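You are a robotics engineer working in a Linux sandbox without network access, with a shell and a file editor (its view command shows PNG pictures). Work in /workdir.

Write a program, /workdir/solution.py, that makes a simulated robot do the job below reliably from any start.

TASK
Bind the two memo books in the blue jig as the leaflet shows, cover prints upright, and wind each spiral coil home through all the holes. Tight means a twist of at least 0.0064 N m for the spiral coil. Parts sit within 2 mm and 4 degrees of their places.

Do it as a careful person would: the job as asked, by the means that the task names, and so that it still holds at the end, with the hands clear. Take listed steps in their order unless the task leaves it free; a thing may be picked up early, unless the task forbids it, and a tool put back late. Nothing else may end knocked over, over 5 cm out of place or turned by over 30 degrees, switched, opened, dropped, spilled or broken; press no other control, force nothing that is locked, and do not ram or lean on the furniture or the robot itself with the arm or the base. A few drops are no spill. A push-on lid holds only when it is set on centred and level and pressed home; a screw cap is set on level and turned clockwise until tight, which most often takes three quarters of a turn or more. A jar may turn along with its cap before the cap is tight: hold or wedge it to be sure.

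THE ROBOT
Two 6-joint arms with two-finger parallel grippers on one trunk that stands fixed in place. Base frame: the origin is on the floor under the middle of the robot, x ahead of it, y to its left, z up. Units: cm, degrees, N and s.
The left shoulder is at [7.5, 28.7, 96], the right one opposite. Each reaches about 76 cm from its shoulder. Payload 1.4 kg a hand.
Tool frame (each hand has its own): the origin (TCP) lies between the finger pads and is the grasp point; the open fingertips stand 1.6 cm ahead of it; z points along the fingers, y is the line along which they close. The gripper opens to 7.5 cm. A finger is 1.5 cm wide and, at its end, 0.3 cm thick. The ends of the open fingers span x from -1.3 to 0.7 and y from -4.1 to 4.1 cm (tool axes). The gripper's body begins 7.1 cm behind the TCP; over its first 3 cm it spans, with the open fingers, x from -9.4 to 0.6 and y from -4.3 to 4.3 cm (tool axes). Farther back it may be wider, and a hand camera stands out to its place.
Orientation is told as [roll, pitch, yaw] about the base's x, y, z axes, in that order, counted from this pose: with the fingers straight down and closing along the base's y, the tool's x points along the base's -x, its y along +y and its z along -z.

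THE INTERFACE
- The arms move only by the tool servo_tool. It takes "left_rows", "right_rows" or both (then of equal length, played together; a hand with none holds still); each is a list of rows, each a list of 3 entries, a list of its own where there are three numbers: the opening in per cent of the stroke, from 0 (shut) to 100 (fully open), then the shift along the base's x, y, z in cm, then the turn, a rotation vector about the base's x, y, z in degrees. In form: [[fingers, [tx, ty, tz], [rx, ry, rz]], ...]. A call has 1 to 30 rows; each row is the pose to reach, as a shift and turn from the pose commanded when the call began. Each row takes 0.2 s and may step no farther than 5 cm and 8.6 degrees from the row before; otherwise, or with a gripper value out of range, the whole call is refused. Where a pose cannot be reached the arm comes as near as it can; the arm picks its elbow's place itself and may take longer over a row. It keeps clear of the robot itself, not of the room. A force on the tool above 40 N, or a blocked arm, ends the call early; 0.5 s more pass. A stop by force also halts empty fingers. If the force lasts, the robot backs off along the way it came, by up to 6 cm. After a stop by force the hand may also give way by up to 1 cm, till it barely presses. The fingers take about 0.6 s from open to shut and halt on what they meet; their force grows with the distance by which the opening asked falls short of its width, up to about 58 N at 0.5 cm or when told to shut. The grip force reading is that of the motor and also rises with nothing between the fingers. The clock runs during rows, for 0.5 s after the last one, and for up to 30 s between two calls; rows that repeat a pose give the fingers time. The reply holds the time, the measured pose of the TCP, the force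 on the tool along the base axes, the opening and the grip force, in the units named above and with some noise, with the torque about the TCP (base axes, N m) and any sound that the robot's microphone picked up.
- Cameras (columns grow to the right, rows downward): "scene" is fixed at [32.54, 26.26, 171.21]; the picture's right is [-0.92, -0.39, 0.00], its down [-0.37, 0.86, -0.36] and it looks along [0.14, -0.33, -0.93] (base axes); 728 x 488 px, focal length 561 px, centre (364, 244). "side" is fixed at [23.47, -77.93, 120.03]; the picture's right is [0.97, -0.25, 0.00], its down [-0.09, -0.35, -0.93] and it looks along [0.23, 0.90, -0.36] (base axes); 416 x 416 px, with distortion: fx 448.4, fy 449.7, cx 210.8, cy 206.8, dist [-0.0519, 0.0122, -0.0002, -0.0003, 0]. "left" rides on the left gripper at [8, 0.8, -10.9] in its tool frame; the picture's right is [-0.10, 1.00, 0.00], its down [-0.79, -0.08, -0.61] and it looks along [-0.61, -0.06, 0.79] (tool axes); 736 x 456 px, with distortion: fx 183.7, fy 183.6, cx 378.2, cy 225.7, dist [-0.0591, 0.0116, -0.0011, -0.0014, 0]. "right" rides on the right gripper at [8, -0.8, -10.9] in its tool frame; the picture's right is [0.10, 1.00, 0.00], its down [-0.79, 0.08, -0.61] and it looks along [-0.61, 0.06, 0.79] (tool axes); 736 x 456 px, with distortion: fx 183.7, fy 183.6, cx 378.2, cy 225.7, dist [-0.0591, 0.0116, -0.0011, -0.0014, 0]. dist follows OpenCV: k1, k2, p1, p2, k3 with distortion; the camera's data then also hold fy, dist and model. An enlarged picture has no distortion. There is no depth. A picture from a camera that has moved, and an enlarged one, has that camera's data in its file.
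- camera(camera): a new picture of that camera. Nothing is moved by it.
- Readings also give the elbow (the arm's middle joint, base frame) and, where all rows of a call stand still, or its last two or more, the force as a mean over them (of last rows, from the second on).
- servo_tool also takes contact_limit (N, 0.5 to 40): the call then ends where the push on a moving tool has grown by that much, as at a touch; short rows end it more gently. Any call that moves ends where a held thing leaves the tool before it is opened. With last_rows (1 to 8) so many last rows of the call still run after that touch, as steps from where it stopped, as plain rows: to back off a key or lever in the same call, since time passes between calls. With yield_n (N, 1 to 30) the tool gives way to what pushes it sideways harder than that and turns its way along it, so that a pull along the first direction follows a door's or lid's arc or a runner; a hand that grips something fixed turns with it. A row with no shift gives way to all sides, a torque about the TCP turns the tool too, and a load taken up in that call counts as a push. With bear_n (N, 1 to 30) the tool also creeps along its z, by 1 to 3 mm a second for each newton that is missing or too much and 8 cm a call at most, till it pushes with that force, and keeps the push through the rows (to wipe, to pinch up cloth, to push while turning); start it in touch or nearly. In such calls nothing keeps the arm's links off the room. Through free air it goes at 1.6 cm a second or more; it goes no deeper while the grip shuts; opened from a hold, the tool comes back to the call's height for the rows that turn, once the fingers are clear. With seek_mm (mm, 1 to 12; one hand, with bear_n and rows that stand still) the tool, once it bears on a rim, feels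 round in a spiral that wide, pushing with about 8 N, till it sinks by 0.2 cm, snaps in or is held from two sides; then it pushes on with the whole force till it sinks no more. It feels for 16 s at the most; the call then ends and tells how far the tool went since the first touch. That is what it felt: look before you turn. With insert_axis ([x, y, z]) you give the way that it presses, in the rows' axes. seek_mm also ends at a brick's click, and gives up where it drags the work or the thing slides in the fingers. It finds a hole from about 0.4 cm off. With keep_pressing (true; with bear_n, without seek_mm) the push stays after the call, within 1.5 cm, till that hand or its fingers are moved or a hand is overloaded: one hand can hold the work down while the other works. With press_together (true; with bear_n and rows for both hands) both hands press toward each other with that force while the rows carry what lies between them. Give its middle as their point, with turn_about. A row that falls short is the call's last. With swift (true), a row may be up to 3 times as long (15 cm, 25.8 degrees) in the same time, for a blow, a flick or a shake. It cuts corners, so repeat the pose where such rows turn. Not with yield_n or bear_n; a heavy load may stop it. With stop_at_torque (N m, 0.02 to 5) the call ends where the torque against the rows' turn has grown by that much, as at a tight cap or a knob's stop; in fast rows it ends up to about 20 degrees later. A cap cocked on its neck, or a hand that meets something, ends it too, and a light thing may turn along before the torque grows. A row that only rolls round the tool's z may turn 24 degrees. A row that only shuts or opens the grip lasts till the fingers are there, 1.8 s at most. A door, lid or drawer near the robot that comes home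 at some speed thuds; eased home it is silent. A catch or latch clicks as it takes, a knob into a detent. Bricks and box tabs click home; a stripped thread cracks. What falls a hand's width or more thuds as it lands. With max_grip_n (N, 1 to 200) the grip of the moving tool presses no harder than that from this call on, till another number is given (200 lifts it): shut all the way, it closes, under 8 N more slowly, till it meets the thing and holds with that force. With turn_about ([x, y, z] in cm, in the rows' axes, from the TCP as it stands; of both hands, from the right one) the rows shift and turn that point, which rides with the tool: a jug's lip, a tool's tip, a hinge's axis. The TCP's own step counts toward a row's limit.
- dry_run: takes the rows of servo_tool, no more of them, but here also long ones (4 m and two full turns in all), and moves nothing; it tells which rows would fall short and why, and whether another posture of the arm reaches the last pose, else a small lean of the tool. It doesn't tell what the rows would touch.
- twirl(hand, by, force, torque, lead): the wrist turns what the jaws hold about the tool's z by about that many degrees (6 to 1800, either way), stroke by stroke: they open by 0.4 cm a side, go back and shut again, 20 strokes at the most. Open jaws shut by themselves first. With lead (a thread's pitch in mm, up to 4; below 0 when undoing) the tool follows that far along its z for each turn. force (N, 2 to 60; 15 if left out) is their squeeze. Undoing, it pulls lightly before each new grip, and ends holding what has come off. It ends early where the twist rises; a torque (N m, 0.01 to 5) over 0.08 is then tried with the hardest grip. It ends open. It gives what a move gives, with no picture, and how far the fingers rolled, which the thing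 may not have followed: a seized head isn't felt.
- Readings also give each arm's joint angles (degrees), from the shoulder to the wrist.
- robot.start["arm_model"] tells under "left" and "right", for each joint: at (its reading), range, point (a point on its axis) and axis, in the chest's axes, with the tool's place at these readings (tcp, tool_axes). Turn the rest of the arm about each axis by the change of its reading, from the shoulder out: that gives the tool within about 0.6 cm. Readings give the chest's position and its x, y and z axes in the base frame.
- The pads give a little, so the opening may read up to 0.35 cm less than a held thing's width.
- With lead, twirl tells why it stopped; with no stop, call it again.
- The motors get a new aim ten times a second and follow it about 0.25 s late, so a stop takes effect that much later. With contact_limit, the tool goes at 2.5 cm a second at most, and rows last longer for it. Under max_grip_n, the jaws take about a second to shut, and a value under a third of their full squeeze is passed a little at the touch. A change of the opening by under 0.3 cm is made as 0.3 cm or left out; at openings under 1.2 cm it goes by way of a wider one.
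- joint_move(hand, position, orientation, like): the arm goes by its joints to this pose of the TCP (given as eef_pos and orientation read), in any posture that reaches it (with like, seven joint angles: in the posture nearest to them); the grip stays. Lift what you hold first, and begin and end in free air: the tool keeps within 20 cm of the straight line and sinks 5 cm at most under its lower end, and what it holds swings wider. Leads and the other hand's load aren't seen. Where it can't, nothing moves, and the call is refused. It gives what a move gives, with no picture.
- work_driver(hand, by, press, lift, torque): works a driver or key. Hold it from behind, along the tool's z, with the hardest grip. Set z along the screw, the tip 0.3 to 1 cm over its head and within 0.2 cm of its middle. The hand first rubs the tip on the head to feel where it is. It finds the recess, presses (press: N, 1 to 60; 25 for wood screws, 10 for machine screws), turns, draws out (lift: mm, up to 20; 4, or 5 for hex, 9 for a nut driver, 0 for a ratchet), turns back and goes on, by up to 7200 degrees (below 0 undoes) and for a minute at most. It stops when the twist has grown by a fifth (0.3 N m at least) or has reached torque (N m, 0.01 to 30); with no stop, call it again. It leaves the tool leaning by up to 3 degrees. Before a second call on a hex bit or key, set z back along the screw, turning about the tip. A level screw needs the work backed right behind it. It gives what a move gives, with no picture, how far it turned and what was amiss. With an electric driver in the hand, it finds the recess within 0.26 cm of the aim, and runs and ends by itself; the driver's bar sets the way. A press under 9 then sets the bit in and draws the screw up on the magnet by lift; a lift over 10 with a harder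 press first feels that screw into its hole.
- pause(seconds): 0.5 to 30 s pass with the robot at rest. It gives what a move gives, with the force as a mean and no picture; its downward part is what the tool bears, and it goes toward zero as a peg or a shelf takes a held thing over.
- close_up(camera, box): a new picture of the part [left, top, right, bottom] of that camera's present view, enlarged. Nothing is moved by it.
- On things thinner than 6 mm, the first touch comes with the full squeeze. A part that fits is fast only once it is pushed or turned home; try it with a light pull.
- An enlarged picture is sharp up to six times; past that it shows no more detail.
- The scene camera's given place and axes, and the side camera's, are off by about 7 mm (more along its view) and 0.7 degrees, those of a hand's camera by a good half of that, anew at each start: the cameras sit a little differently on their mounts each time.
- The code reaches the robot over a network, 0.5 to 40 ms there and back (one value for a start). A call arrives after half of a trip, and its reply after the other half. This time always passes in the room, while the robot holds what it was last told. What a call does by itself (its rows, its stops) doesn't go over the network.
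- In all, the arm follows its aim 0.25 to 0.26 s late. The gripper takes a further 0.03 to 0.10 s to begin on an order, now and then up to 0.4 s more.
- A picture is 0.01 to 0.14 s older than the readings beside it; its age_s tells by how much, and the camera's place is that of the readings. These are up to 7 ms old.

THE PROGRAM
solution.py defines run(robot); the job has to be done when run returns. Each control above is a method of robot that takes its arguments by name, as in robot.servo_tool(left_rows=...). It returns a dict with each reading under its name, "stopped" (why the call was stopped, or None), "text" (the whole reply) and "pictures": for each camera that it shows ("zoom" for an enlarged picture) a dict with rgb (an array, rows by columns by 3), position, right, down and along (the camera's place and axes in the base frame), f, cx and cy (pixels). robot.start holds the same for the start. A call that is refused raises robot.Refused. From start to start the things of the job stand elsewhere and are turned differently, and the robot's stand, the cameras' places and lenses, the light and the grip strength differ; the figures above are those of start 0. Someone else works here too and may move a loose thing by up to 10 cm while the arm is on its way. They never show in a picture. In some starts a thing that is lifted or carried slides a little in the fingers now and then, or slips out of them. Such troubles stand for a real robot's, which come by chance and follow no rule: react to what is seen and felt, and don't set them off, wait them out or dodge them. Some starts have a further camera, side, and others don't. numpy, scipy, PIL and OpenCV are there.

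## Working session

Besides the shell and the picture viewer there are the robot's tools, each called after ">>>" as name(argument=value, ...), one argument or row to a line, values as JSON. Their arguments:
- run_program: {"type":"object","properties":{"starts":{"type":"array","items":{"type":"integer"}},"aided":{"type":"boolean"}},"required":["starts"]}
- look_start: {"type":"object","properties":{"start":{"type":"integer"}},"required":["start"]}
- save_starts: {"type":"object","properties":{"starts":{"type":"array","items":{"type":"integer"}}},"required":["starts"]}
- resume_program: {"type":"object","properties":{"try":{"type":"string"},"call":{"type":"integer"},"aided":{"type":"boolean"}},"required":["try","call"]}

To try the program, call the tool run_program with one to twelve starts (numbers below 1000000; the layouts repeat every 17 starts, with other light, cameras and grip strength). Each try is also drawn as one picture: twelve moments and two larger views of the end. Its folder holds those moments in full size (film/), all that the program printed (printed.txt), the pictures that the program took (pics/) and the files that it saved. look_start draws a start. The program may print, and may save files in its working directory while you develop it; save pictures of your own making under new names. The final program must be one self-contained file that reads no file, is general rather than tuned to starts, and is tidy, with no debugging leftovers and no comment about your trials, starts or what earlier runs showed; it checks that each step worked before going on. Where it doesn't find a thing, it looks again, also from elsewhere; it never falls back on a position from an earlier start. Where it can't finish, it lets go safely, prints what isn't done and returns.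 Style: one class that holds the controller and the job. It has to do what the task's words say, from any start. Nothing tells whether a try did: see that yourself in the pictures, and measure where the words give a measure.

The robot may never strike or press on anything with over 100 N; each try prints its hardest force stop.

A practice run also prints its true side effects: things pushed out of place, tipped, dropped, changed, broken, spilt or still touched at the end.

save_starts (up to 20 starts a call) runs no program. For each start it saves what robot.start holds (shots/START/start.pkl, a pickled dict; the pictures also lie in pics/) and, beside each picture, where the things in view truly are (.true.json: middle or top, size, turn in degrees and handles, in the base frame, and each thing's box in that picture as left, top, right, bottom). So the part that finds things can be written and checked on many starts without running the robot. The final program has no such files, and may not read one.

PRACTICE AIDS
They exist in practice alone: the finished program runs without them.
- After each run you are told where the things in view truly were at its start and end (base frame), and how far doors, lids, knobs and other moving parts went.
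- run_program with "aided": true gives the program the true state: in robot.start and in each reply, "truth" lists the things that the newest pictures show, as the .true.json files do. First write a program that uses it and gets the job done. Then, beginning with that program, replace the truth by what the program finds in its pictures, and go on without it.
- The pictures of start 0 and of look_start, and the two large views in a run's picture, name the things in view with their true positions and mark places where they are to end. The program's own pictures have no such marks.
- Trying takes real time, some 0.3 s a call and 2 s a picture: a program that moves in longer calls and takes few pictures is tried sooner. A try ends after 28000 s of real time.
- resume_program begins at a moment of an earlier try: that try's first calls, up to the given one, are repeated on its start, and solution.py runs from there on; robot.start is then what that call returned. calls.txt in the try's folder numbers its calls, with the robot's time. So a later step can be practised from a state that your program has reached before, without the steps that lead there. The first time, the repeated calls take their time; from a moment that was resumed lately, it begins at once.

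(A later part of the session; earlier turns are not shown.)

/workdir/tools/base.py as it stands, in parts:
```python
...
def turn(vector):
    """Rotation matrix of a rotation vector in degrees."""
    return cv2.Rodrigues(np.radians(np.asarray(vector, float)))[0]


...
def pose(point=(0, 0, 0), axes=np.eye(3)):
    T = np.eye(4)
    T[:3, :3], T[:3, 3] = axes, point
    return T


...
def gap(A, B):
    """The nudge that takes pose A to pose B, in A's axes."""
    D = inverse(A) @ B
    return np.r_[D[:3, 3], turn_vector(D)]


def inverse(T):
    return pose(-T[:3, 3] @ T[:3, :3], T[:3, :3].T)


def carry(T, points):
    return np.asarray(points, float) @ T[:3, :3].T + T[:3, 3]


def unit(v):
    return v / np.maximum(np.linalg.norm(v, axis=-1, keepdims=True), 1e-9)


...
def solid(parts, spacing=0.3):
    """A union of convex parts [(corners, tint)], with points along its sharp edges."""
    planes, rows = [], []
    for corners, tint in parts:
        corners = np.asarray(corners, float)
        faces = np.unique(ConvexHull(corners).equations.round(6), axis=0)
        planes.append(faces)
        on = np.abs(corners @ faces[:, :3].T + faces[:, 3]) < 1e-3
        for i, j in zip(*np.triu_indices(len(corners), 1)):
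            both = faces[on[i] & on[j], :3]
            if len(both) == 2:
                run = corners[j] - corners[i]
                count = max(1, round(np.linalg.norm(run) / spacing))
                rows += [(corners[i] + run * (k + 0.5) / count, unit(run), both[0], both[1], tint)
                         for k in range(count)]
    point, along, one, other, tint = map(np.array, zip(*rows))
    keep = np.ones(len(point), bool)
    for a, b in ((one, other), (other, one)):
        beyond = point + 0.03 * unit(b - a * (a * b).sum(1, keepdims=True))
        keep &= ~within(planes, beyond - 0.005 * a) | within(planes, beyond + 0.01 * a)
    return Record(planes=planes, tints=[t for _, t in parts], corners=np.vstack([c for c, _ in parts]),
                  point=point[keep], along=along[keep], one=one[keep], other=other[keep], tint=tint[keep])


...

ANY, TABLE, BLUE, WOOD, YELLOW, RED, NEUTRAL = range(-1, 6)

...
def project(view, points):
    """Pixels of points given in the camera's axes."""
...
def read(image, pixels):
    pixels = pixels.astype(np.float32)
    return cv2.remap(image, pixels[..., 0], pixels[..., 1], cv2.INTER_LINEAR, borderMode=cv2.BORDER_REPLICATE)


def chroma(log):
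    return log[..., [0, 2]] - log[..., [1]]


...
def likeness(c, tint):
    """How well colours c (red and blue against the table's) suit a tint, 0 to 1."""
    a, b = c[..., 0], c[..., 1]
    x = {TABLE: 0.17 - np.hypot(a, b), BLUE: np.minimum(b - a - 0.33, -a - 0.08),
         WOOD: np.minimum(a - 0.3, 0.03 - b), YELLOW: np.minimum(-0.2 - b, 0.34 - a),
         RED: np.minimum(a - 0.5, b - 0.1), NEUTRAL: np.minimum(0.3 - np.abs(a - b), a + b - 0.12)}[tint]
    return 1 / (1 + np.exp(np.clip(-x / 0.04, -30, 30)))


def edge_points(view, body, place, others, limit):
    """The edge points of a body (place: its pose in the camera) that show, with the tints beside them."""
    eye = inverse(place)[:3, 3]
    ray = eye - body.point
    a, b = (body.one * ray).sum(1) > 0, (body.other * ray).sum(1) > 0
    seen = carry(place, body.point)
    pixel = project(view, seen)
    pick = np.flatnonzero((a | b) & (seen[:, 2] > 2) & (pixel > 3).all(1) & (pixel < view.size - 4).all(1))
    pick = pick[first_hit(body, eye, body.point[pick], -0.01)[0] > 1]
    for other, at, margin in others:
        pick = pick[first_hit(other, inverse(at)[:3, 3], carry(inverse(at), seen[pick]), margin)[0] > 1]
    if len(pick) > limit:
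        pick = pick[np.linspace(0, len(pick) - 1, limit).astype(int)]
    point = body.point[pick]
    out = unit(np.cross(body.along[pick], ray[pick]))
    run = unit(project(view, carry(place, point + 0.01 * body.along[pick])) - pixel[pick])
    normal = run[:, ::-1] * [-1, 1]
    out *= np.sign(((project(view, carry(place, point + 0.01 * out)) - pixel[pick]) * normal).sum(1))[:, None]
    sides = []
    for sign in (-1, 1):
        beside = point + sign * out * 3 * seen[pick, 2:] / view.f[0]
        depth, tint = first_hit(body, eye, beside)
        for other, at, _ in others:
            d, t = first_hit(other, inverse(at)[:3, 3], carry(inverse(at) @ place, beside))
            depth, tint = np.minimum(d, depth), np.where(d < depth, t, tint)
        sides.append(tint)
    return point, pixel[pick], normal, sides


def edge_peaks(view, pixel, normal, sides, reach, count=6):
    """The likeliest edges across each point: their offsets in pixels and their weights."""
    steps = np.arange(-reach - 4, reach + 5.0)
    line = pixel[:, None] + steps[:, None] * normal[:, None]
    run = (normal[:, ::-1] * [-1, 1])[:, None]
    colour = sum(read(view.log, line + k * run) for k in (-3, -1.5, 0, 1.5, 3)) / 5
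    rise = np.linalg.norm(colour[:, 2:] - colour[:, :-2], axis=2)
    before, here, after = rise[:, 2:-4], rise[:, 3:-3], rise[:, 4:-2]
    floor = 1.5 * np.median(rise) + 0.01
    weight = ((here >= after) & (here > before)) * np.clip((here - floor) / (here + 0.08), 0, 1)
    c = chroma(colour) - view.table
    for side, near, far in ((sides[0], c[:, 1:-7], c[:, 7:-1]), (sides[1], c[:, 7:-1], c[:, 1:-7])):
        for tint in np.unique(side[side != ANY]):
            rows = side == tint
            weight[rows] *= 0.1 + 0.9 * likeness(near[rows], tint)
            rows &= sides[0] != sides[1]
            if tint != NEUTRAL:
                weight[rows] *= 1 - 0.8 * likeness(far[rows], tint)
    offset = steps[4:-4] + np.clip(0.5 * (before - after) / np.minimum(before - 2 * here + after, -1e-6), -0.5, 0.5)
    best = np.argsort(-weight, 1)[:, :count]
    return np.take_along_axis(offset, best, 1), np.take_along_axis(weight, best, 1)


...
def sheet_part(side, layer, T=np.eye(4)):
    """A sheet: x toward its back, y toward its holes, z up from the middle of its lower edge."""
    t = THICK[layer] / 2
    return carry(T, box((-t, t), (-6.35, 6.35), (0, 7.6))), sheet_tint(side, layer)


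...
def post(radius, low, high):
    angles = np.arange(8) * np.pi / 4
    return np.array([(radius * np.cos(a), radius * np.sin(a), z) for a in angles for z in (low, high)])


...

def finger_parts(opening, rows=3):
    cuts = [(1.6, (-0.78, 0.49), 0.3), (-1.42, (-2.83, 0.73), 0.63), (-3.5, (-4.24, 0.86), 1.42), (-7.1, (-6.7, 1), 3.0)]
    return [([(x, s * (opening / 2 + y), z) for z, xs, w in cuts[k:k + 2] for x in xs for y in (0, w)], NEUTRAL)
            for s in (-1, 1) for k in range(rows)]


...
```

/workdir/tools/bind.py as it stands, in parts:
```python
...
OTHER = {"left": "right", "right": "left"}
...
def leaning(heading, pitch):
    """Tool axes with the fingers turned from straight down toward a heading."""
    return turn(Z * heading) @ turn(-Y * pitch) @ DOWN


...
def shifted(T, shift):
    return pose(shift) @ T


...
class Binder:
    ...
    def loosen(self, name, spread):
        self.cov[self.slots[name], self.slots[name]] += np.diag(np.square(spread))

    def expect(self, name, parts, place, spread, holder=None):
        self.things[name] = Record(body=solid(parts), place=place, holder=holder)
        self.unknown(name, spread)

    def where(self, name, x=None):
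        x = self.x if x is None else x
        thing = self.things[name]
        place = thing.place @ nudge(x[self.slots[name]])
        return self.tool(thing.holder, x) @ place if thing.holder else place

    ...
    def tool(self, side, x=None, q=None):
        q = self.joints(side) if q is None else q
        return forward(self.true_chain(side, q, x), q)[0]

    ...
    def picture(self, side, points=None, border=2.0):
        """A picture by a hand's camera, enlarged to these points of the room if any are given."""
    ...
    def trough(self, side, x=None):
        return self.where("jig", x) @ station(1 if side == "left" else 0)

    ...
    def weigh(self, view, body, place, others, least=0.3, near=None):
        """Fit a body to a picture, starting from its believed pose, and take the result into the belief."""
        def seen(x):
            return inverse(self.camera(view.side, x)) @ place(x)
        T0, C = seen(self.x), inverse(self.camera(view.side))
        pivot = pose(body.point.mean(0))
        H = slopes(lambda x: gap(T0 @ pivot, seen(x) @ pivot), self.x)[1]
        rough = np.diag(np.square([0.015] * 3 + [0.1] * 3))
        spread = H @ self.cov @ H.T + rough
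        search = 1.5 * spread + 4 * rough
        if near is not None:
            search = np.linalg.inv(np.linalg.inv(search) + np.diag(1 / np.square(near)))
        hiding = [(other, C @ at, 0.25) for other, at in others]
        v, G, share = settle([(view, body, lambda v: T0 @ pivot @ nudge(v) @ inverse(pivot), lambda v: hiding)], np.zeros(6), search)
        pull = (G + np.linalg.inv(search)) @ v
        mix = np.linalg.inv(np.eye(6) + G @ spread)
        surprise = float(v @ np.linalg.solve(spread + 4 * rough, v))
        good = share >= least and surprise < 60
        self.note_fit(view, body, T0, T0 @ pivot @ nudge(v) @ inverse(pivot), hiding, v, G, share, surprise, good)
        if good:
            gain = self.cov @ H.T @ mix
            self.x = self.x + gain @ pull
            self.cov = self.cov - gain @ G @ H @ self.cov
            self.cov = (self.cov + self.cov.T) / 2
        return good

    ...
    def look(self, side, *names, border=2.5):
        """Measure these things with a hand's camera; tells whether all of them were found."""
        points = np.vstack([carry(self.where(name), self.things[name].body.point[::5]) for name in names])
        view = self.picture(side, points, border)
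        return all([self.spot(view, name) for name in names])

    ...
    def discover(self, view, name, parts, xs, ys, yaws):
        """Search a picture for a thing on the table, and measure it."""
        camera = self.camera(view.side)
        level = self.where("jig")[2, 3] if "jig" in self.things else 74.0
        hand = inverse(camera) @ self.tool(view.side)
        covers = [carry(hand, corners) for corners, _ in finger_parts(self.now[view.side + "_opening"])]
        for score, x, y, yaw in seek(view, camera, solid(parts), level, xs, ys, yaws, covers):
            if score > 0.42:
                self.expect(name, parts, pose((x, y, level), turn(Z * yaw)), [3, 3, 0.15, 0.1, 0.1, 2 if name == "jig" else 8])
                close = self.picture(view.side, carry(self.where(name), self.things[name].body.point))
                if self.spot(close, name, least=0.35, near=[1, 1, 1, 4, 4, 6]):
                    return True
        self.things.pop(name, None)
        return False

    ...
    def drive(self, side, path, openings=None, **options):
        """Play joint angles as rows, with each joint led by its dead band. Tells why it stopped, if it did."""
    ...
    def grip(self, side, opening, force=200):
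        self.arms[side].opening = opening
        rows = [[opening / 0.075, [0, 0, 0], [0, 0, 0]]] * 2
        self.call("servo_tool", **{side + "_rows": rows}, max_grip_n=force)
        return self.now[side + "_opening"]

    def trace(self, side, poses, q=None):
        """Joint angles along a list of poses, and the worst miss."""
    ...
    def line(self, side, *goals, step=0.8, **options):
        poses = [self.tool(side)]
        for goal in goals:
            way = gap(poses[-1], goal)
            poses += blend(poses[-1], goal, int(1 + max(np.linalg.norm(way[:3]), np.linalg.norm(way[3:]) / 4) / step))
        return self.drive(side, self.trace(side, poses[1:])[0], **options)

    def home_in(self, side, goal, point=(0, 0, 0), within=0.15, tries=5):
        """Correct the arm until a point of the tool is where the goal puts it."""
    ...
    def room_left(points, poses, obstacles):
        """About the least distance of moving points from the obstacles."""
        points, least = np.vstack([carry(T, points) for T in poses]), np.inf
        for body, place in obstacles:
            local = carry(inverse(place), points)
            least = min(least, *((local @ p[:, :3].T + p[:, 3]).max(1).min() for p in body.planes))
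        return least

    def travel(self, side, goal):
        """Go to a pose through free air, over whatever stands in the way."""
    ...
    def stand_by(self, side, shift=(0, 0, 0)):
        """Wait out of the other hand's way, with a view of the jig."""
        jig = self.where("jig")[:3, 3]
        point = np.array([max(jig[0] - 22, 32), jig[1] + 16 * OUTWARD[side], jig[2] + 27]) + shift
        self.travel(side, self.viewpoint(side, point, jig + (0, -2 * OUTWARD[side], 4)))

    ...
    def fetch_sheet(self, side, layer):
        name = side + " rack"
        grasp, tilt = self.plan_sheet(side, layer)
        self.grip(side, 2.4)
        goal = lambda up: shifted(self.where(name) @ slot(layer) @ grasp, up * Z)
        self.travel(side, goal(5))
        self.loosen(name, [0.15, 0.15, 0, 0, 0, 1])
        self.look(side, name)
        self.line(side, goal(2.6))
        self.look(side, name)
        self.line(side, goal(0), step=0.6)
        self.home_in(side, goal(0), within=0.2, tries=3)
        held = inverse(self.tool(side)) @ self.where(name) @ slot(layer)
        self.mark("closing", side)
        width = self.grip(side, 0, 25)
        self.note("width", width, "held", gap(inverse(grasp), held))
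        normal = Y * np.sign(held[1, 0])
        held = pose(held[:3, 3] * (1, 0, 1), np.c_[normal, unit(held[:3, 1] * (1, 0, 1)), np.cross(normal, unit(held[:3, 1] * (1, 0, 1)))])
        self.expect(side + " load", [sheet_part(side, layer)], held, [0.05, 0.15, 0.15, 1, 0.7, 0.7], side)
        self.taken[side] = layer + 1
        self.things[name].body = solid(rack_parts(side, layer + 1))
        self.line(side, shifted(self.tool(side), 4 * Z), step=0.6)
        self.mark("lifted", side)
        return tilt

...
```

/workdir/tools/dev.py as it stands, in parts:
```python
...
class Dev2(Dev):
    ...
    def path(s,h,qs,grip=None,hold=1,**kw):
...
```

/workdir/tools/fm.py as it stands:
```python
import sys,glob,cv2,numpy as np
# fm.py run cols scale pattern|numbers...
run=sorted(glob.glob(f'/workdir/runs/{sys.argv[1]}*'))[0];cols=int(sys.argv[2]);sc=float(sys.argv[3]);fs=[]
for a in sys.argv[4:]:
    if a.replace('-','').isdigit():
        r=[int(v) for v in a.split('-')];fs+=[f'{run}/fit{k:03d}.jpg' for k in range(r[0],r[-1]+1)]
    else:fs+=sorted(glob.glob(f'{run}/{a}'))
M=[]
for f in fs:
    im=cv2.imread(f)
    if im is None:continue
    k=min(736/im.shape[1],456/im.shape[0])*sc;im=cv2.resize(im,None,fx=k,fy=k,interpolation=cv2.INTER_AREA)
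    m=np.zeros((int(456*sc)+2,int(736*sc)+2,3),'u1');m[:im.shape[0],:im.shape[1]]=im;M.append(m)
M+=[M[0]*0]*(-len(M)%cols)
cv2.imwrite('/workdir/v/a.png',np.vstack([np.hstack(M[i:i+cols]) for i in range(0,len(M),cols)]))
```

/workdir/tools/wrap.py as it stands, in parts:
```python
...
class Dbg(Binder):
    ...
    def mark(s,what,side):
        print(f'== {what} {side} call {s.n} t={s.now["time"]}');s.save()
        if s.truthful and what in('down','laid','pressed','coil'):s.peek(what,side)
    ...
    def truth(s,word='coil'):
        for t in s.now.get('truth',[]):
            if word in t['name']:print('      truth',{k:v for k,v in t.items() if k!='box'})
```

```bash
cd /workdir/tools; python3 - <<'E'
s=open('base.py').read()
s=s.replace("ANY, TABLE, BLUE, WOOD, YELLOW, RED, NEUTRAL = range(-1, 6)","ANY, TABLE, BLUE, WOOD, YELLOW, RED, NEUTRAL, DARK = range(-1, 7)")
s=s.replace("WOOD: np.minimum(a - 0.3, 0.03 - b)","WOOD: np.minimum(np.minimum(a - 0.15, a - b - 0.22), 0.1 - b)")
s=s.replace("corners=np.vstack([c for c, _ in parts]),\n","corners=np.vstack([c for c, _ in parts]), wire=0,\n")
s=s.replace('''    a, b = (body.one * ray).sum(1) > 0, (body.other * ray).sum(1) > 0
''','''    facing = body.wire or ((body.one * ray).sum(1) > 0) | ((body.other * ray).sum(1) > 0)
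''').replace("np.flatnonzero((a | b) & (seen","np.flatnonzero(np.logical_and(facing, seen").replace("np.logical_and(facing, seen[:, 2] > 2)","np.logical_and(facing, seen[:, 2] > 2)")
s=s.replace('''    sides = []
    for sign in (-1, 1):
''','''    if body.wire:
        flank = np.arange(len(pick)) % 2 * 2 - 1
        point = point + body.wire * out * flank[:, None]
        return point, project(view, carry(place, point)), normal * flank[:, None], [0 * flank + DARK, 0 * flank + ANY]
    sides = []
    for sign in (-1, 1):
''')
s=s.replace('''    c = chroma(colour) - view.table
''','''    c = chroma(colour) - view.table
    weight[sides[0] == DARK] *= (colour[:, 7:-1] - colour[:, 1:-7]).mean(2)[sides[0] == DARK] > 0
''').replace("np.unique(side[side != ANY])","set(side) - {ANY, DARK}")
s=s.replace('''def finger_parts(''','''PITCH, COIL_RADIUS, COIL_LENGTH = 0.865, 0.81, 9.8


def helix(heights):
    angle = 2 * np.pi * np.asarray(heights) / PITCH
    return np.stack([COIL_RADIUS * np.cos(angle), COIL_RADIUS * np.sin(angle), heights], -1)


def coil(low=0.5, high=COIL_LENGTH - 0.5):
    """A stretch of a spiral coil that stands on its origin."""
    heights = np.arange(low, high, PITCH / 40)
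    return Record(planes=[], tints=[], corners=post(0.9, 0, COIL_LENGTH), wire=0.075, point=helix(heights),
                  along=unit(helix(heights + 0.001) - helix(heights)))


def finger_parts(''')
open('base.py','w').write(s)
s=open('bind.py').read()
s=s.replace("def expect(self, name, parts, place, spread, holder=None):\n        self.things[name] = Record(body=solid(parts),","def expect(self, name, body, place, spread, holder=None):\n        self.things[name] = Record(body=body,")
s=s.replace("self.expect(name, parts, pose((x, y","self.expect(name, solid(parts), pose((x, y").replace('[sheet_part(side, layer)], held','solid([sheet_part(side, layer)]), held')
s=s.replace("least = min(least, *((local @ p[:, :3].T + p[:, 3]).max(1).min() for p in body.planes))","least = min([least] + [(local @ p[:, :3].T + p[:, 3]).max(1).min() for p in body.planes])")
s=s.replace("        pivot = pose(body.point.mean(0))","        pivot = pose(body.point.mean(0) * (1 - (body.wire > 0) * (X + Y)))")
open('bind.py','w').write(s)
E
grep -n "logical_and" base.py
cat >> wrap.py <<'E'
    def fix(s):
        for t in s.things.values():
            if not hasattr(t.body,'wire'):t.body.wire=0
        return s
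E
cat > ../solution.py <<'E'
import sys; sys.path.insert(0,'/workdir/tools')
from wrap import *
def run(robot):
    d=Dbg(robot,'/workdir/runs/013_start10/state244.pkl').fix();s='left';al=40
    d.grip(s,3.6)
    goal=lambda up:d.where('peg board')@pose((0,4,1.2+3.5+up),leaning(-35,al))@pose(-.3*Z)
    d.travel(s,goal(9));d.loosen('peg board',[.5,.5,0,0,0,2]);d.look(s,'peg board')
    d.line(s,goal(3)@pose(-2*Z));d.look(s,'peg board')
    d.expect('coil',coil(),d.where('peg board')@pose((0,4,1.2)),[.15,.15,.4,1,1,.01]);d.look(s,'coil',border=1.5)
    d.line(s,goal(0));d.home_in(s,goal(0));d.look(s,'coil',border=1.5)
    held=inverse(d.tool(s))@d.where('coil');d.things.pop('coil');d.pegged=[-4]
    for F in(3,8):
        print('width',d.grip(s,0,F),d.now['left_gripper_force'],d.now['text'][-300:])
    d.expect('left load',coil(),held,[.15,.2,.3,2,2,.01],s);d.look(s,'left load',border=1.5);d.truth()
    d.line(s,shifted(d.tool(s),4.5*Z),step=.5);d.loosen('left load',[.1,.1,.2,1,1,0]);d.look(s,'left load',border=1.5);d.truth()
    d.stand_by('right');d.mark('picked',s)
    def over(up,az=-60):
        tip=d.trough(s)@pose((-.6,12.75,7.6+up));C=inverse(d.tool(s))@d.where('left load')
        f=C[:3,:3].T@Z;return tip@pose(axes=turn(Z*(az-np.degrees(np.arctan2(f[1],f[0])))))@inverse(C)
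    d.travel(s,over(2.5));d.look(s,'jig','left load');d.line(s,over(.6));d.look(s,'jig','left load');d.look('right','jig','left load')
    d.home_in(s,over(.5),point=(inverse(d.tool(s))@d.where('left load'))[:3,3]);d.mark('coil',s)
    print(gap(d.trough(s),d.where('left load')))
E
```

```text
165:    pick = np.flatnonzero(np.logical_and(facing, seen[:, 2] > 2) & (pixel > 3).all(1) & (pixel < view.size - 4).all(1))
```

>>> resume_program(
  try="013_start10",
  call=244,
  aided=true,
)

```text
start 10: the program ran to its end; ended at 378 s after 30 calls; force stops 0; side effects: w coil is still touched; picture: runs/015_start10/film.png
truly, at the start (base frame, cm): back board middle [42.5, 27.4, 78.4], turned -106.0 degrees; squared block middle [39.1, 28.4, 78.4], turned -106.0 degrees; ruled block middle [35.6, 29.4, 78.4], turned -106.0 degrees; front cover middle [32.1, 30.3, 78.4], turned -106.0 degrees; back board middle [43.2, -5.5, 78.4], turned -87.0 degrees; squared block middle [39.6, -5.6, 78.4], turned -87.0 degrees; ruled block middle [36.0, -5.8, 78.4], turned -87.0 degrees; front cover middle [32.4, -6.0, 78.4], turned -87.0 degrees; spiral coil middle [37.7, 15.0, 80.1], turned -62.0 degrees; spiral coil middle [41.5, 8.0, 80.1], turned -62.0 degrees; sheet rack middle [37.3, 28.9, 75.3], turned -106.0 degrees; peg board middle [39.6, 11.5, 76.1], turned -62.0 degrees; type galley middle [41.5, -65.5, 74.4], turned -90.0 degrees; sheet rack middle [37.8, -5.7, 75.3], turned -87.0 degrees; leaflet middle [70.1, 8.8, 87.3], turned -90.0 degrees
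truly, at the end (base frame, cm): back board middle [52.4, 17.0, 79.3], turned -90.0 degrees; squared block middle [52.1, 17.0, 79.4], turned -90.0 degrees; ruled block middle [51.7, 17.1, 79.5], turned -90.0 degrees; front cover middle [51.4, 17.1, 79.6], turned -90.0 degrees; back board middle [52.4, 1.6, 79.3], turned -90.0 degrees; squared block middle [52.1, 1.7, 79.4], turned -90.0 degrees; ruled block middle [51.7, 1.6, 79.5], turned -90.0 degrees; front cover middle [51.4, 1.6, 79.6], turned -90.0 degrees; spiral coil middle [54.3, 23.8, 88.2], turned -114.0 degrees; spiral coil middle [41.6, 7.8, 80.1], turned -63.0 degrees; sheet rack middle [37.2, 28.9, 75.3], turned -105.0 degrees; leaflet middle [70.1, 8.8, 87.3], turned -90.0 degrees; peg board middle [39.8, 11.4, 76.1], turned -63.0 degrees; sheet rack middle [38.1, -5.7, 75.3], turned -88.0 degrees
s allow a turn about the tool's z of: [140.0, -100.0]
chest position: [-0.02, -0.01, 96.0]
chest axes: [[1.0, 0.0, 0.0], [0.0, 1.0, 0.0], [0.0, 0.0, 1.0]]
width 1.77 5.6 opening: 0.0
right_gripper_force: 44.6
right_joint angles: [42.2, -4.9, 0.0, 106.1, 45.7, 91.0, 2.2]
right_elbow: [5.82, -30.19, 122.3]
left joints allow a turn about the tool's z of: [140.0, -100.0]
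chest position: [-0.02, -0.01, 96.0]
chest axes: [[1.0, 0.0, 0.0], [0.0, 1.0, 0.0], [0.0, 0.0, 1.0]]
   fit76 l left load [ 0.08 -0.18  0.12 -0.14  0.04 -0.  ] sd [0.02 0.03 0.01 0.49 0.27 4.47] share 0.69 surprise 1 
      truth {'name': 'spiral coil', 'centre': [37.7, 15.1, 80.1], 'size': [1.8, 1.8, 9.8], 'yaw': -62.0, 'tilt': 0, 'foot_top_z': [75.2, 85.0]}
      truth {'name': 'spiral coil', 'centre': [41.5, 8.0, 80.1], 'size': [1.8, 1.8, 9.8], 'yaw': -62.0, 'tilt': 0, 'foot_top_z': [75.2, 85.0]}
   fit77 l left load [ 0.    0.01 -0.   -0.06 -0.05 -0.  ] sd [0.02 0.03 0.01 0.4  0.29 4.47] share 0.75 surprise 0 
      truth {'name': 'spiral coil', 'centre': [37.9, 14.9, 84.7], 'size': [1.8, 1.8, 9.8], 'yaw': -61.0, 'tilt': 1, 'foot_top_z': [79.8, 89.6]}
      truth {'name': 'spiral coil', 'centre': [41.6, 7.8, 80.1], 'size': [1.8, 1.8, 9.8], 'yaw': -63.0, 'tilt': 0, 'foot_top_z': [75.2, 85.0]}
   travel right room 9.91 need 2.0 0 0 q [ 41.72  -4.37 107.11  44.35  90.25   2.  ]
== picked left call 263 t=365.0
   travel left room 2.58 need 2.0 0 4 q [  0.22  52.03  52.94  67.3   56.74 -51.33]
   fit78 l jig [-0.2   0.23  0.16  0.47 -0.04 -0.13] sd [0.02 0.07 0.12 0.5  0.55 0.09] share 0.51 surprise 3 
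   fit79 l left load [ 0.01 -0.   -0.    0.14  0.08  0.  ] sd [0.05 0.06 0.02 0.87 0.62 4.47] share 0.65 surprise 0 
   fit80 l jig [ 0.09  0.1   0.18  0.03 -0.02  0.09] sd [0.01 0.06 0.11 0.5  0.45 0.08] share 0.62 surprise 2 
   fit81 l left load [-0.01 -0.    0.1   0.02 -0.12 -0.01] sd [0.05 0.06 0.01 0.84 0.6  4.47] share 0.66 surprise 8 
   fit82 r jig [ 0.14 -0.32 -0.19 -0.18  0.33 -0.38] sd [0.09 0.06 0.11 0.28 1.09 0.28] share 0.42 surprise 1 
   fit83 r left load [-0.14 -0.02  0.15  0.11  0.03  0.08] sd [1.15 3.29 0.72 3.26 3.18 4.47] share 0.51 surprise 4 
== coil left call 273 t=378.0
      truth back board [52.4, 17.0, 79.3] -90.0 15
      truth squared block [52.1, 17.0, 79.4] -90.0 15
      truth ruled block [51.7, 17.1, 79.5] -90.0 15
      truth front cover [51.4, 17.1, 79.6] -90.0 15
      truth spiral coil [54.3, 23.8, 88.2] -114.0 15
[ -0.64  12.83   8.1    0.13   0.1  -24.77]
```

```bash
cd /workdir; head -12 runs/015*/printed.txt | cut -c1-200; python3 tools/fm.py 015 3 0.62 74-77 80-83 'peek*'
```

```text
   travel left room 1.39 need 1.24 0 0 q [ 31.64   2.56 133.31   6.5  106.44  21.  ]
   fit72 l peg board [ 0.07  0.78  0.21 -0.12 -0.35  0.14] sd [0.04 0.03 0.06 0.33 0.42 0.2 ] share 0.57 surprise 3 
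   fit73 l peg board [ 0.07 -0.14 -0.06 -0.06 -0.07 -0.14] sd [0.04 0.03 0.04 0.21 0.27 0.19] share 0.62 surprise 3 
   fit74 l coil [ 0.12 -0.01  0.18  0.45  0.66  0.04] sd [0.02 0.02 0.02 0.21 0.21 4.45] share 0.73 surprise 1 
   fit75 l coil [ 0.12 -0.11  0.02  0.   -0.01  0.05] sd [0.02 0.01 0.01 0.24 0.24 4.46] share 0.72 surprise 2 
width 1.77 4.0 opening: 0.0
right_gripper_force: 44.0
right_joint angles: [42.2, -4.9, 0.0, 106.1, 45.7, 91.0, 2.2]
right_elbow: [5.82, -30.19, 122.3]
left joints allow a turn about the tool's z of: [140.0, -100.0]
chest position: [-0.02, -0.01, 96.0]
chest axes: [[1.0, 0.0, 0.0], [0.0, 1.0, 0.0], [0.0, 0.0, 1.0]]
```

View /workdir/v/a.png

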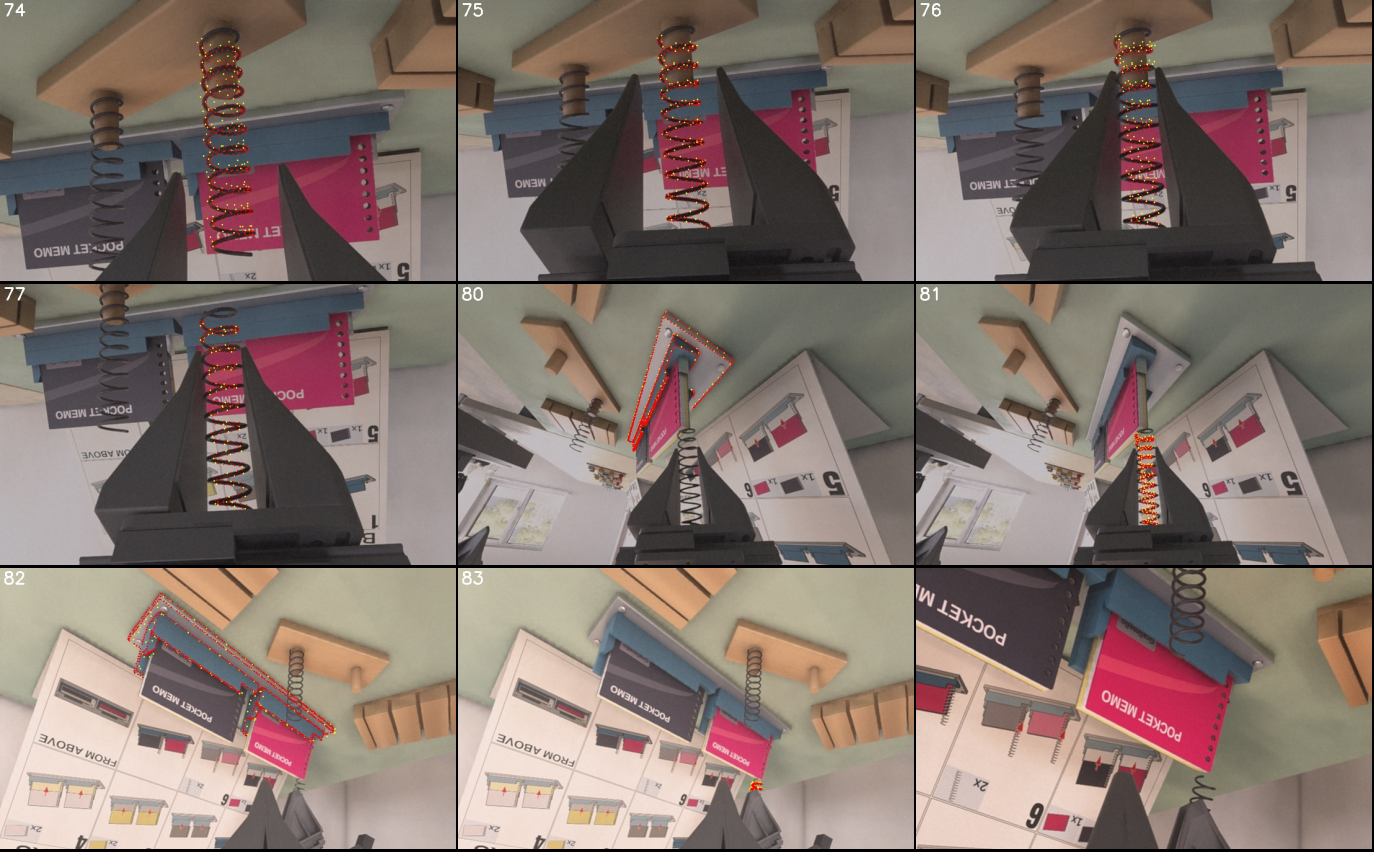

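```bash
cd /workdir; cat >> tools/wrap.py <<'E'
    def tr(s,tag,side='left',pic=False):
        if pic:s.peek2(tag,side)
        y=s.trough(side)[1,3]+7;o=''
        for t in s.now.get('truth',[]):
            if abs(t['centre'][1]-y-(6 if 'coil' in t['name'] else 0))<4 and t['centre'][0]>s.trough(side)[0,3]-4 and t['name'] in('spiral coil','front cover','back board'):o+=f" {t['name'][:2]} {t['centre']} {t['yaw']} {t['tilt']}"
        print(tag,s.n,o,'| F',s.now[side+'_ft_force'],'w',s.now[side+'_opening'],s.now[side+'_gripper_force'])
    def peek2(s,tag,side):
        v=s.picture(OTHER[side],carry(s.trough(side),box((-2,1),(8,15),(0,17))),1)
        cv2.imwrite(f'peek{s.n:03d}_{tag}.jpg',v.rgb[...,::-1])
E
cat > solution.py <<'E'
import sys; sys.path.insert(0,'/workdir/tools')
from wrap import *
def run(robot):
    d=Dbg(robot,'/workdir/runs/015_start10/state272.pkl').fix();s='left';d.n=273
    d.stand_by('right',(0,0,0));d.tr('start',pic=True)
    C=inverse(d.tool(s))@d.where('left load');f=C[:3,:3].T@Z;az0=np.degrees(np.arctan2(f[1],f[0]))
    def at(up,az,C=C):return d.trough(s)@pose((-.6,12.48,7.6+up),turn(Z*(az-az0)))@inverse(C)
    d.line(s,at(.5,50)) if 0 else d.drive(s,d.trace(s,[at(.6,a) for a in range(-55,51,5)])[0]);d.home_in(s,at(.5,50),point=C[:3,3]);d.tr('az50',pic=True)
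    d.look(s,'jig','left load');print(gap(d.trough(s),d.where('left load')))
    d.mark('ready',s)
    d.line(s,at(-.15,50),step=.2);d.tr('down');d.tr('down',pic=True);print(gap(d.trough(s),d.where('left load')))
    for a in range(50,-60,-20):
        d.drive(s,d.trace(s,[at(-.2-(50-b)/360*PITCH,b) for b in range(a-4,a-21,-4)])[0]);d.tr(f'az{a-20}',pic=True);print('     ',gap(d.trough(s),d.where('left load')))
    d.mark('turned',s)
    d.line(s,d.tool(s)@C@pose(.5*Z)@inverse(C),step=.2);d.tr('pulled',pic=True)
E
ls runs/015_start10/*.pkl
```

```text
runs/015_start10/state263.pkl
runs/015_start10/state273.pkl
```

>>> resume_program(
  try="015_start10",
  call=273,
  aided=true,
)

```text
start 10: the program crashed; ended at 378 s after 0 calls; force stops 0; side effects: w coil is still touched; picture: runs/016_start10/film.png
truly, at the start (base frame, cm): back board middle [42.5, 27.4, 78.4], turned -106.0 degrees; squared block middle [39.1, 28.4, 78.4], turned -106.0 degrees; ruled block middle [35.6, 29.4, 78.4], turned -106.0 degrees; front cover middle [32.1, 30.3, 78.4], turned -106.0 degrees; back board middle [43.2, -5.5, 78.4], turned -87.0 degrees; squared block middle [39.6, -5.6, 78.4], turned -87.0 degrees; ruled block middle [36.0, -5.8, 78.4], turned -87.0 degrees; front cover middle [32.4, -6.0, 78.4], turned -87.0 degrees; spiral coil middle [37.7, 15.0, 80.1], turned -62.0 degrees; spiral coil middle [41.5, 8.0, 80.1], turned -62.0 degrees; sheet rack middle [37.3, 28.9, 75.3], turned -106.0 degrees; peg board middle [39.6, 11.5, 76.1], turned -62.0 degrees; type galley middle [41.5, -65.5, 74.4], turned -90.0 degrees; sheet rack middle [37.8, -5.7, 75.3], turned -87.0 degrees; leaflet middle [70.1, 8.8, 87.3], turned -90.0 degrees
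truly, at the end (base frame, cm): back board middle [52.4, 17.0, 79.3], turned -90.0 degrees; squared block middle [52.1, 17.0, 79.4], turned -90.0 degrees; ruled block middle [51.7, 17.1, 79.5], turned -90.0 degrees; front cover middle [51.4, 17.1, 79.6], turned -90.0 degrees; back board middle [52.4, 1.6, 79.3], turned -90.0 degrees; squared block middle [52.1, 1.7, 79.4], turned -90.0 degrees; ruled block middle [51.7, 1.6, 79.5], turned -90.0 degrees; front cover middle [51.4, 1.6, 79.6], turned -90.0 degrees; spiral coil middle [54.3, 23.8, 88.2], turned -114.0 degrees; spiral coil middle [41.6, 7.8, 80.1], turned -63.0 degrees; sheet rack middle [37.2, 28.9, 75.3], turned -105.0 degrees; leaflet middle [70.1, 8.8, 87.3], turned -90.0 degrees; peg board middle [39.8, 11.4, 76.1], turned -63.0 degrees; sheet rack middle [38.1, -5.7, 75.3], turned -88.0 degrees
Traceback (most recent call last):
  File "solution.py", line 4, in run
    d=Dbg(robot,'/workdir/runs/015_start10/state272.pkl').fix();s='left';d.n=273
      ~~~^^^^^^^^^^^^^^^^^^^^^^^^^^^^^^^^^^^^^^^^^^^^^^^^
  File "/workdir/tools/wrap.py", line 11, in __init__
    s.robot=robot;s.__dict__.update(pickle.load(open(state,'rb')));s.now.update(robot.start)
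                                                ~~~~^^^^^^^^^^^^
FileNotFoundError: [Errno 2] No such file or directory: '/workdir/runs/015_start10/state272.pkl'
```

```bash
cd /workdir; sed -i 's/state272/state273/' solution.py; tail -3 runs/015_start10/calls.txt | cut -c1-200
```

```text
272 377.3 s servo_tool
273 378.0 s servo_tool
274 378.0 s close_up
```

>>> resume_program(
  try="015_start10",
  call=273,
  aided=true,
)

```text
start 10: the program ran to its end; ended at 399 s after 25 calls; force stops 0; side effects: w coil is still touched; picture: runs/017_start10/film.png
truly, at the start (base frame, cm): back board middle [42.5, 27.4, 78.4], turned -106.0 degrees; squared block middle [39.1, 28.4, 78.4], turned -106.0 degrees; ruled block middle [35.6, 29.4, 78.4], turned -106.0 degrees; front cover middle [32.1, 30.3, 78.4], turned -106.0 degrees; back board middle [43.2, -5.5, 78.4], turned -87.0 degrees; squared block middle [39.6, -5.6, 78.4], turned -87.0 degrees; ruled block middle [36.0, -5.8, 78.4], turned -87.0 degrees; front cover middle [32.4, -6.0, 78.4], turned -87.0 degrees; spiral coil middle [37.7, 15.0, 80.1], turned -62.0 degrees; spiral coil middle [41.5, 8.0, 80.1], turned -62.0 degrees; sheet rack middle [37.3, 28.9, 75.3], turned -106.0 degrees; peg board middle [39.6, 11.5, 76.1], turned -62.0 degrees; type galley middle [41.5, -65.5, 74.4], turned -90.0 degrees; sheet rack middle [37.8, -5.7, 75.3], turned -87.0 degrees; leaflet middle [70.1, 8.8, 87.3], turned -90.0 degrees
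truly, at the end (base frame, cm): back board middle [52.3, 17.0, 79.4], turned -90.0 degrees; squared block middle [51.6, 17.0, 79.5], turned -90.0 degrees; ruled block middle [51.2, 17.1, 79.7], turned -90.0 degrees; front cover middle [50.9, 17.0, 79.7], turned -90.0 degrees; back board middle [52.4, 1.6, 79.3], turned -90.0 degrees; squared block middle [52.1, 1.7, 79.4], turned -90.0 degrees; ruled block middle [51.7, 1.6, 79.5], turned -90.0 degrees; front cover middle [51.4, 1.6, 79.6], turned -90.0 degrees; spiral coil middle [53.7, 23.4, 87.9], turned -114.0 degrees; spiral coil middle [41.6, 7.8, 80.1], turned -63.0 degrees; sheet rack middle [37.2, 28.9, 75.3], turned -105.0 degrees; peg board middle [39.8, 11.4, 76.1], turned -63.0 degrees; leaflet middle [70.1, 8.8, 87.3], turned -90.0 degrees; sheet rack middle [38.1, -5.7, 75.3], turned -88.0 degrees
   travel right room 9.91 need 2.0 0 0 q [ 41.49  -4.39 107.15  44.5   90.3    2.11]
start 275  ba [52.4, 17.0, 79.3] -90.0 15 fr [51.4, 17.1, 79.6] -90.0 15 sp [54.2, 23.8, 88.2] -114.0 15 | F [-6.5, -0.8, -1.4] w 1.77 5.8
az50 281  ba [52.3, 16.9, 79.4] -90.0 14 fr [51.4, 17.1, 79.6] -90.0 14 sp [54.3, 22.7, 87.9] -4.0 16 | F [1.8, -0.3, -0.6] w 1.77 6.5
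   fit84 l jig [-0.32  0.2   0.31  0.06  0.59 -0.12] sd [0.07 0.02 0.17 0.65 0.39 0.31] share 0.55 surprise 3 
   fit85 l left load [ 0.04  0.01  0.16  0.21  0.24 -0.01] sd [0.05 0.06 0.02 0.93 0.63 4.47] share 0.67 surprise 23 
[-0.41 12.27  7.81 -0.24  0.01 85.14]
== ready left call 282 t=386.7
down 283  ba [52.4, 17.0, 79.3] -90.0 15 fr [51.4, 17.1, 79.6] -90.0 15 sp [54.4, 22.7, 87.8] -4.0 15 | F [5.9, -2.4, 2.6] w 1.77 6.1
down 284  ba [52.4, 17.0, 79.3] -90.0 15 fr [51.4, 17.1, 79.6] -90.0 15 sp [54.4, 22.7, 87.8] -4.0 15 | F [5.9, -2.4, 2.6] w 1.77 6.1
[-0.2  12.45  7.71 -1.11 -0.62 84.84]
az30 286  ba [52.4, 17.0, 79.4] -90.0 15 fr [51.4, 17.1, 79.7] -90.0 15 sp [54.4, 22.6, 87.8] -23.0 15 | F [6.5, -1.3, 2.2] w 1.77 6.1
      [-0.09 12.4   7.81 -1.27 -0.92 66.22]
az10 288  ba [52.4, 17.0, 79.3] -90.0 15 fr [51.4, 17.1, 79.6] -90.0 15 sp [54.5, 22.3, 87.7] -45.0 15 | F [6.0, -2.1, 2.4] w 1.77 6.1
      [ 0.15 12.03  7.86 -0.75 -1.31 44.63]
az-10 290  ba [52.4, 17.0, 79.3] -90.0 15 fr [51.3, 17.1, 79.6] -90.0 13 sp [54.4, 22.2, 87.8] -65.0 15 | F [4.2, -2.6, 2.5] w 1.77 6.7
      [ 0.01 11.84  7.83 -0.52 -1.67 23.94]
az-30 292  ba [52.4, 17.0, 79.3] -90.0 15 fr [51.3, 17.1, 79.6] -90.0 13 sp [54.5, 22.8, 87.9] -84.0 14 | F [-5.3, -1.2, 3.8] w 1.77 6.3
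      [ 0.08 12.32  7.92 -0.12 -2.16  4.56]
az-50 294  ba [52.4, 17.0, 79.3] -90.0 15 fr [51.1, 17.0, 79.7] -90.0 11 sp [54.3, 22.9, 87.8] -103.0 14 | F [-5.2, -1.3, 3.0] w 1.77 5.7
      [ -0.33  12.46   7.6    1.32  -1.27 -15.18]
az-70 296  ba [52.4, 17.0, 79.3] -90.0 15 fr [51.1, 17.0, 79.7] -90.0 10 sp [54.1, 23.3, 87.8] -114.0 13 | F [-4.6, 0.0, 4.9] w 1.73 4.9
      [ -0.78  12.57   7.22   1.21  -0.36 -34.87]
== turned left call 296 t=397.7
pulled 298  ba [52.3, 17.0, 79.4] -90.0 14 fr [50.9, 17.0, 79.7] -90.0 7 sp [53.7, 23.4, 87.9] -114.0 14 | F [-7.6, -1.1, 2.6] w 1.73 3.8
```

```bash
cd /workdir; ls; ls tools runs; wc -l tools/*.py solution.py; cat solution.py
```

```text
pics
runs
shots
solution.py
start0
tools
v
runs:
002_start0
003_start2
004_start2
005_start13
006_start9
007_start10
007_start4
007_start9
008_start2
009_start2
010_start2
011_start10
012_start10
013_start10
014_start10
015_start10
016_start10
017_start10

tools:
Js.pkl
__pycache__
arm.py
base.py
bind.py
core.py
dev.py
fm.py
jigfit0.py
jigfit1.py
kin.py
lg.sh
mont.py
reach.py
t_cal.py
t_fing.py
t_geo.py
t_jig.py
t_reach.py
t_seek.py
t_up.py
t_up2.py
vis.py
wrap.py
   33 tools/arm.py
  398 tools/base.py
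  484 tools/bind.py
  345 tools/core.py
   78 tools/dev.py
   15 tools/fm.py
   24 tools/jigfit0.py
   71 tools/jigfit1.py
   45 tools/kin.py
   12 tools/mont.py
   21 tools/reach.py
   25 tools/t_cal.py
   45 tools/t_fing.py
   33 tools/t_geo.py
   41 tools/t_jig.py
   20 tools/t_reach.py
   26 tools/t_seek.py
   15 tools/t_up.py
   20 tools/t_up2.py
   86 tools/vis.py
   54 tools/wrap.py
   15 solution.py
 1906 total
import sys; sys.path.insert(0,'/workdir/tools')
from wrap import *
def run(robot):
    d=Dbg(robot,'/workdir/runs/015_start10/state273.pkl').fix();s='left';d.n=273
    d.stand_by('right',(0,0,0));d.tr('start',pic=True)
    C=inverse(d.tool(s))@d.where('left load');f=C[:3,:3].T@Z;az0=np.degrees(np.arctan2(f[1],f[0]))
    def at(up,az,C=C):return d.trough(s)@pose((-.6,12.48,7.6+up),turn(Z*(az-az0)))@inverse(C)
    d.line(s,at(.5,50)) if 0 else d.drive(s,d.trace(s,[at(.6,a) for a in range(-55,51,5)])[0]);d.home_in(s,at(.5,50),point=C[:3,3]);d.tr('az50',pic=True)
    d.look(s,'jig','left load');print(gap(d.trough(s),d.where('left load')))
    d.mark('ready',s)
    d.line(s,at(-.15,50),step=.2);d.tr('down');d.tr('down',pic=True);print(gap(d.trough(s),d.where('left load')))
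    for a in range(50,-60,-20):
        d.drive(s,d.trace(s,[at(-.2-(50-b)/360*PITCH,b) for b in range(a-4,a-21,-4)])[0]);d.tr(f'az{a-20}',pic=True);print('     ',gap(d.trough(s),d.where('left load')))
    d.mark('turned',s)
    d.line(s,d.tool(s)@C@pose(.5*Z)@inverse(C),step=.2);d.tr('pulled',pic=True)
```

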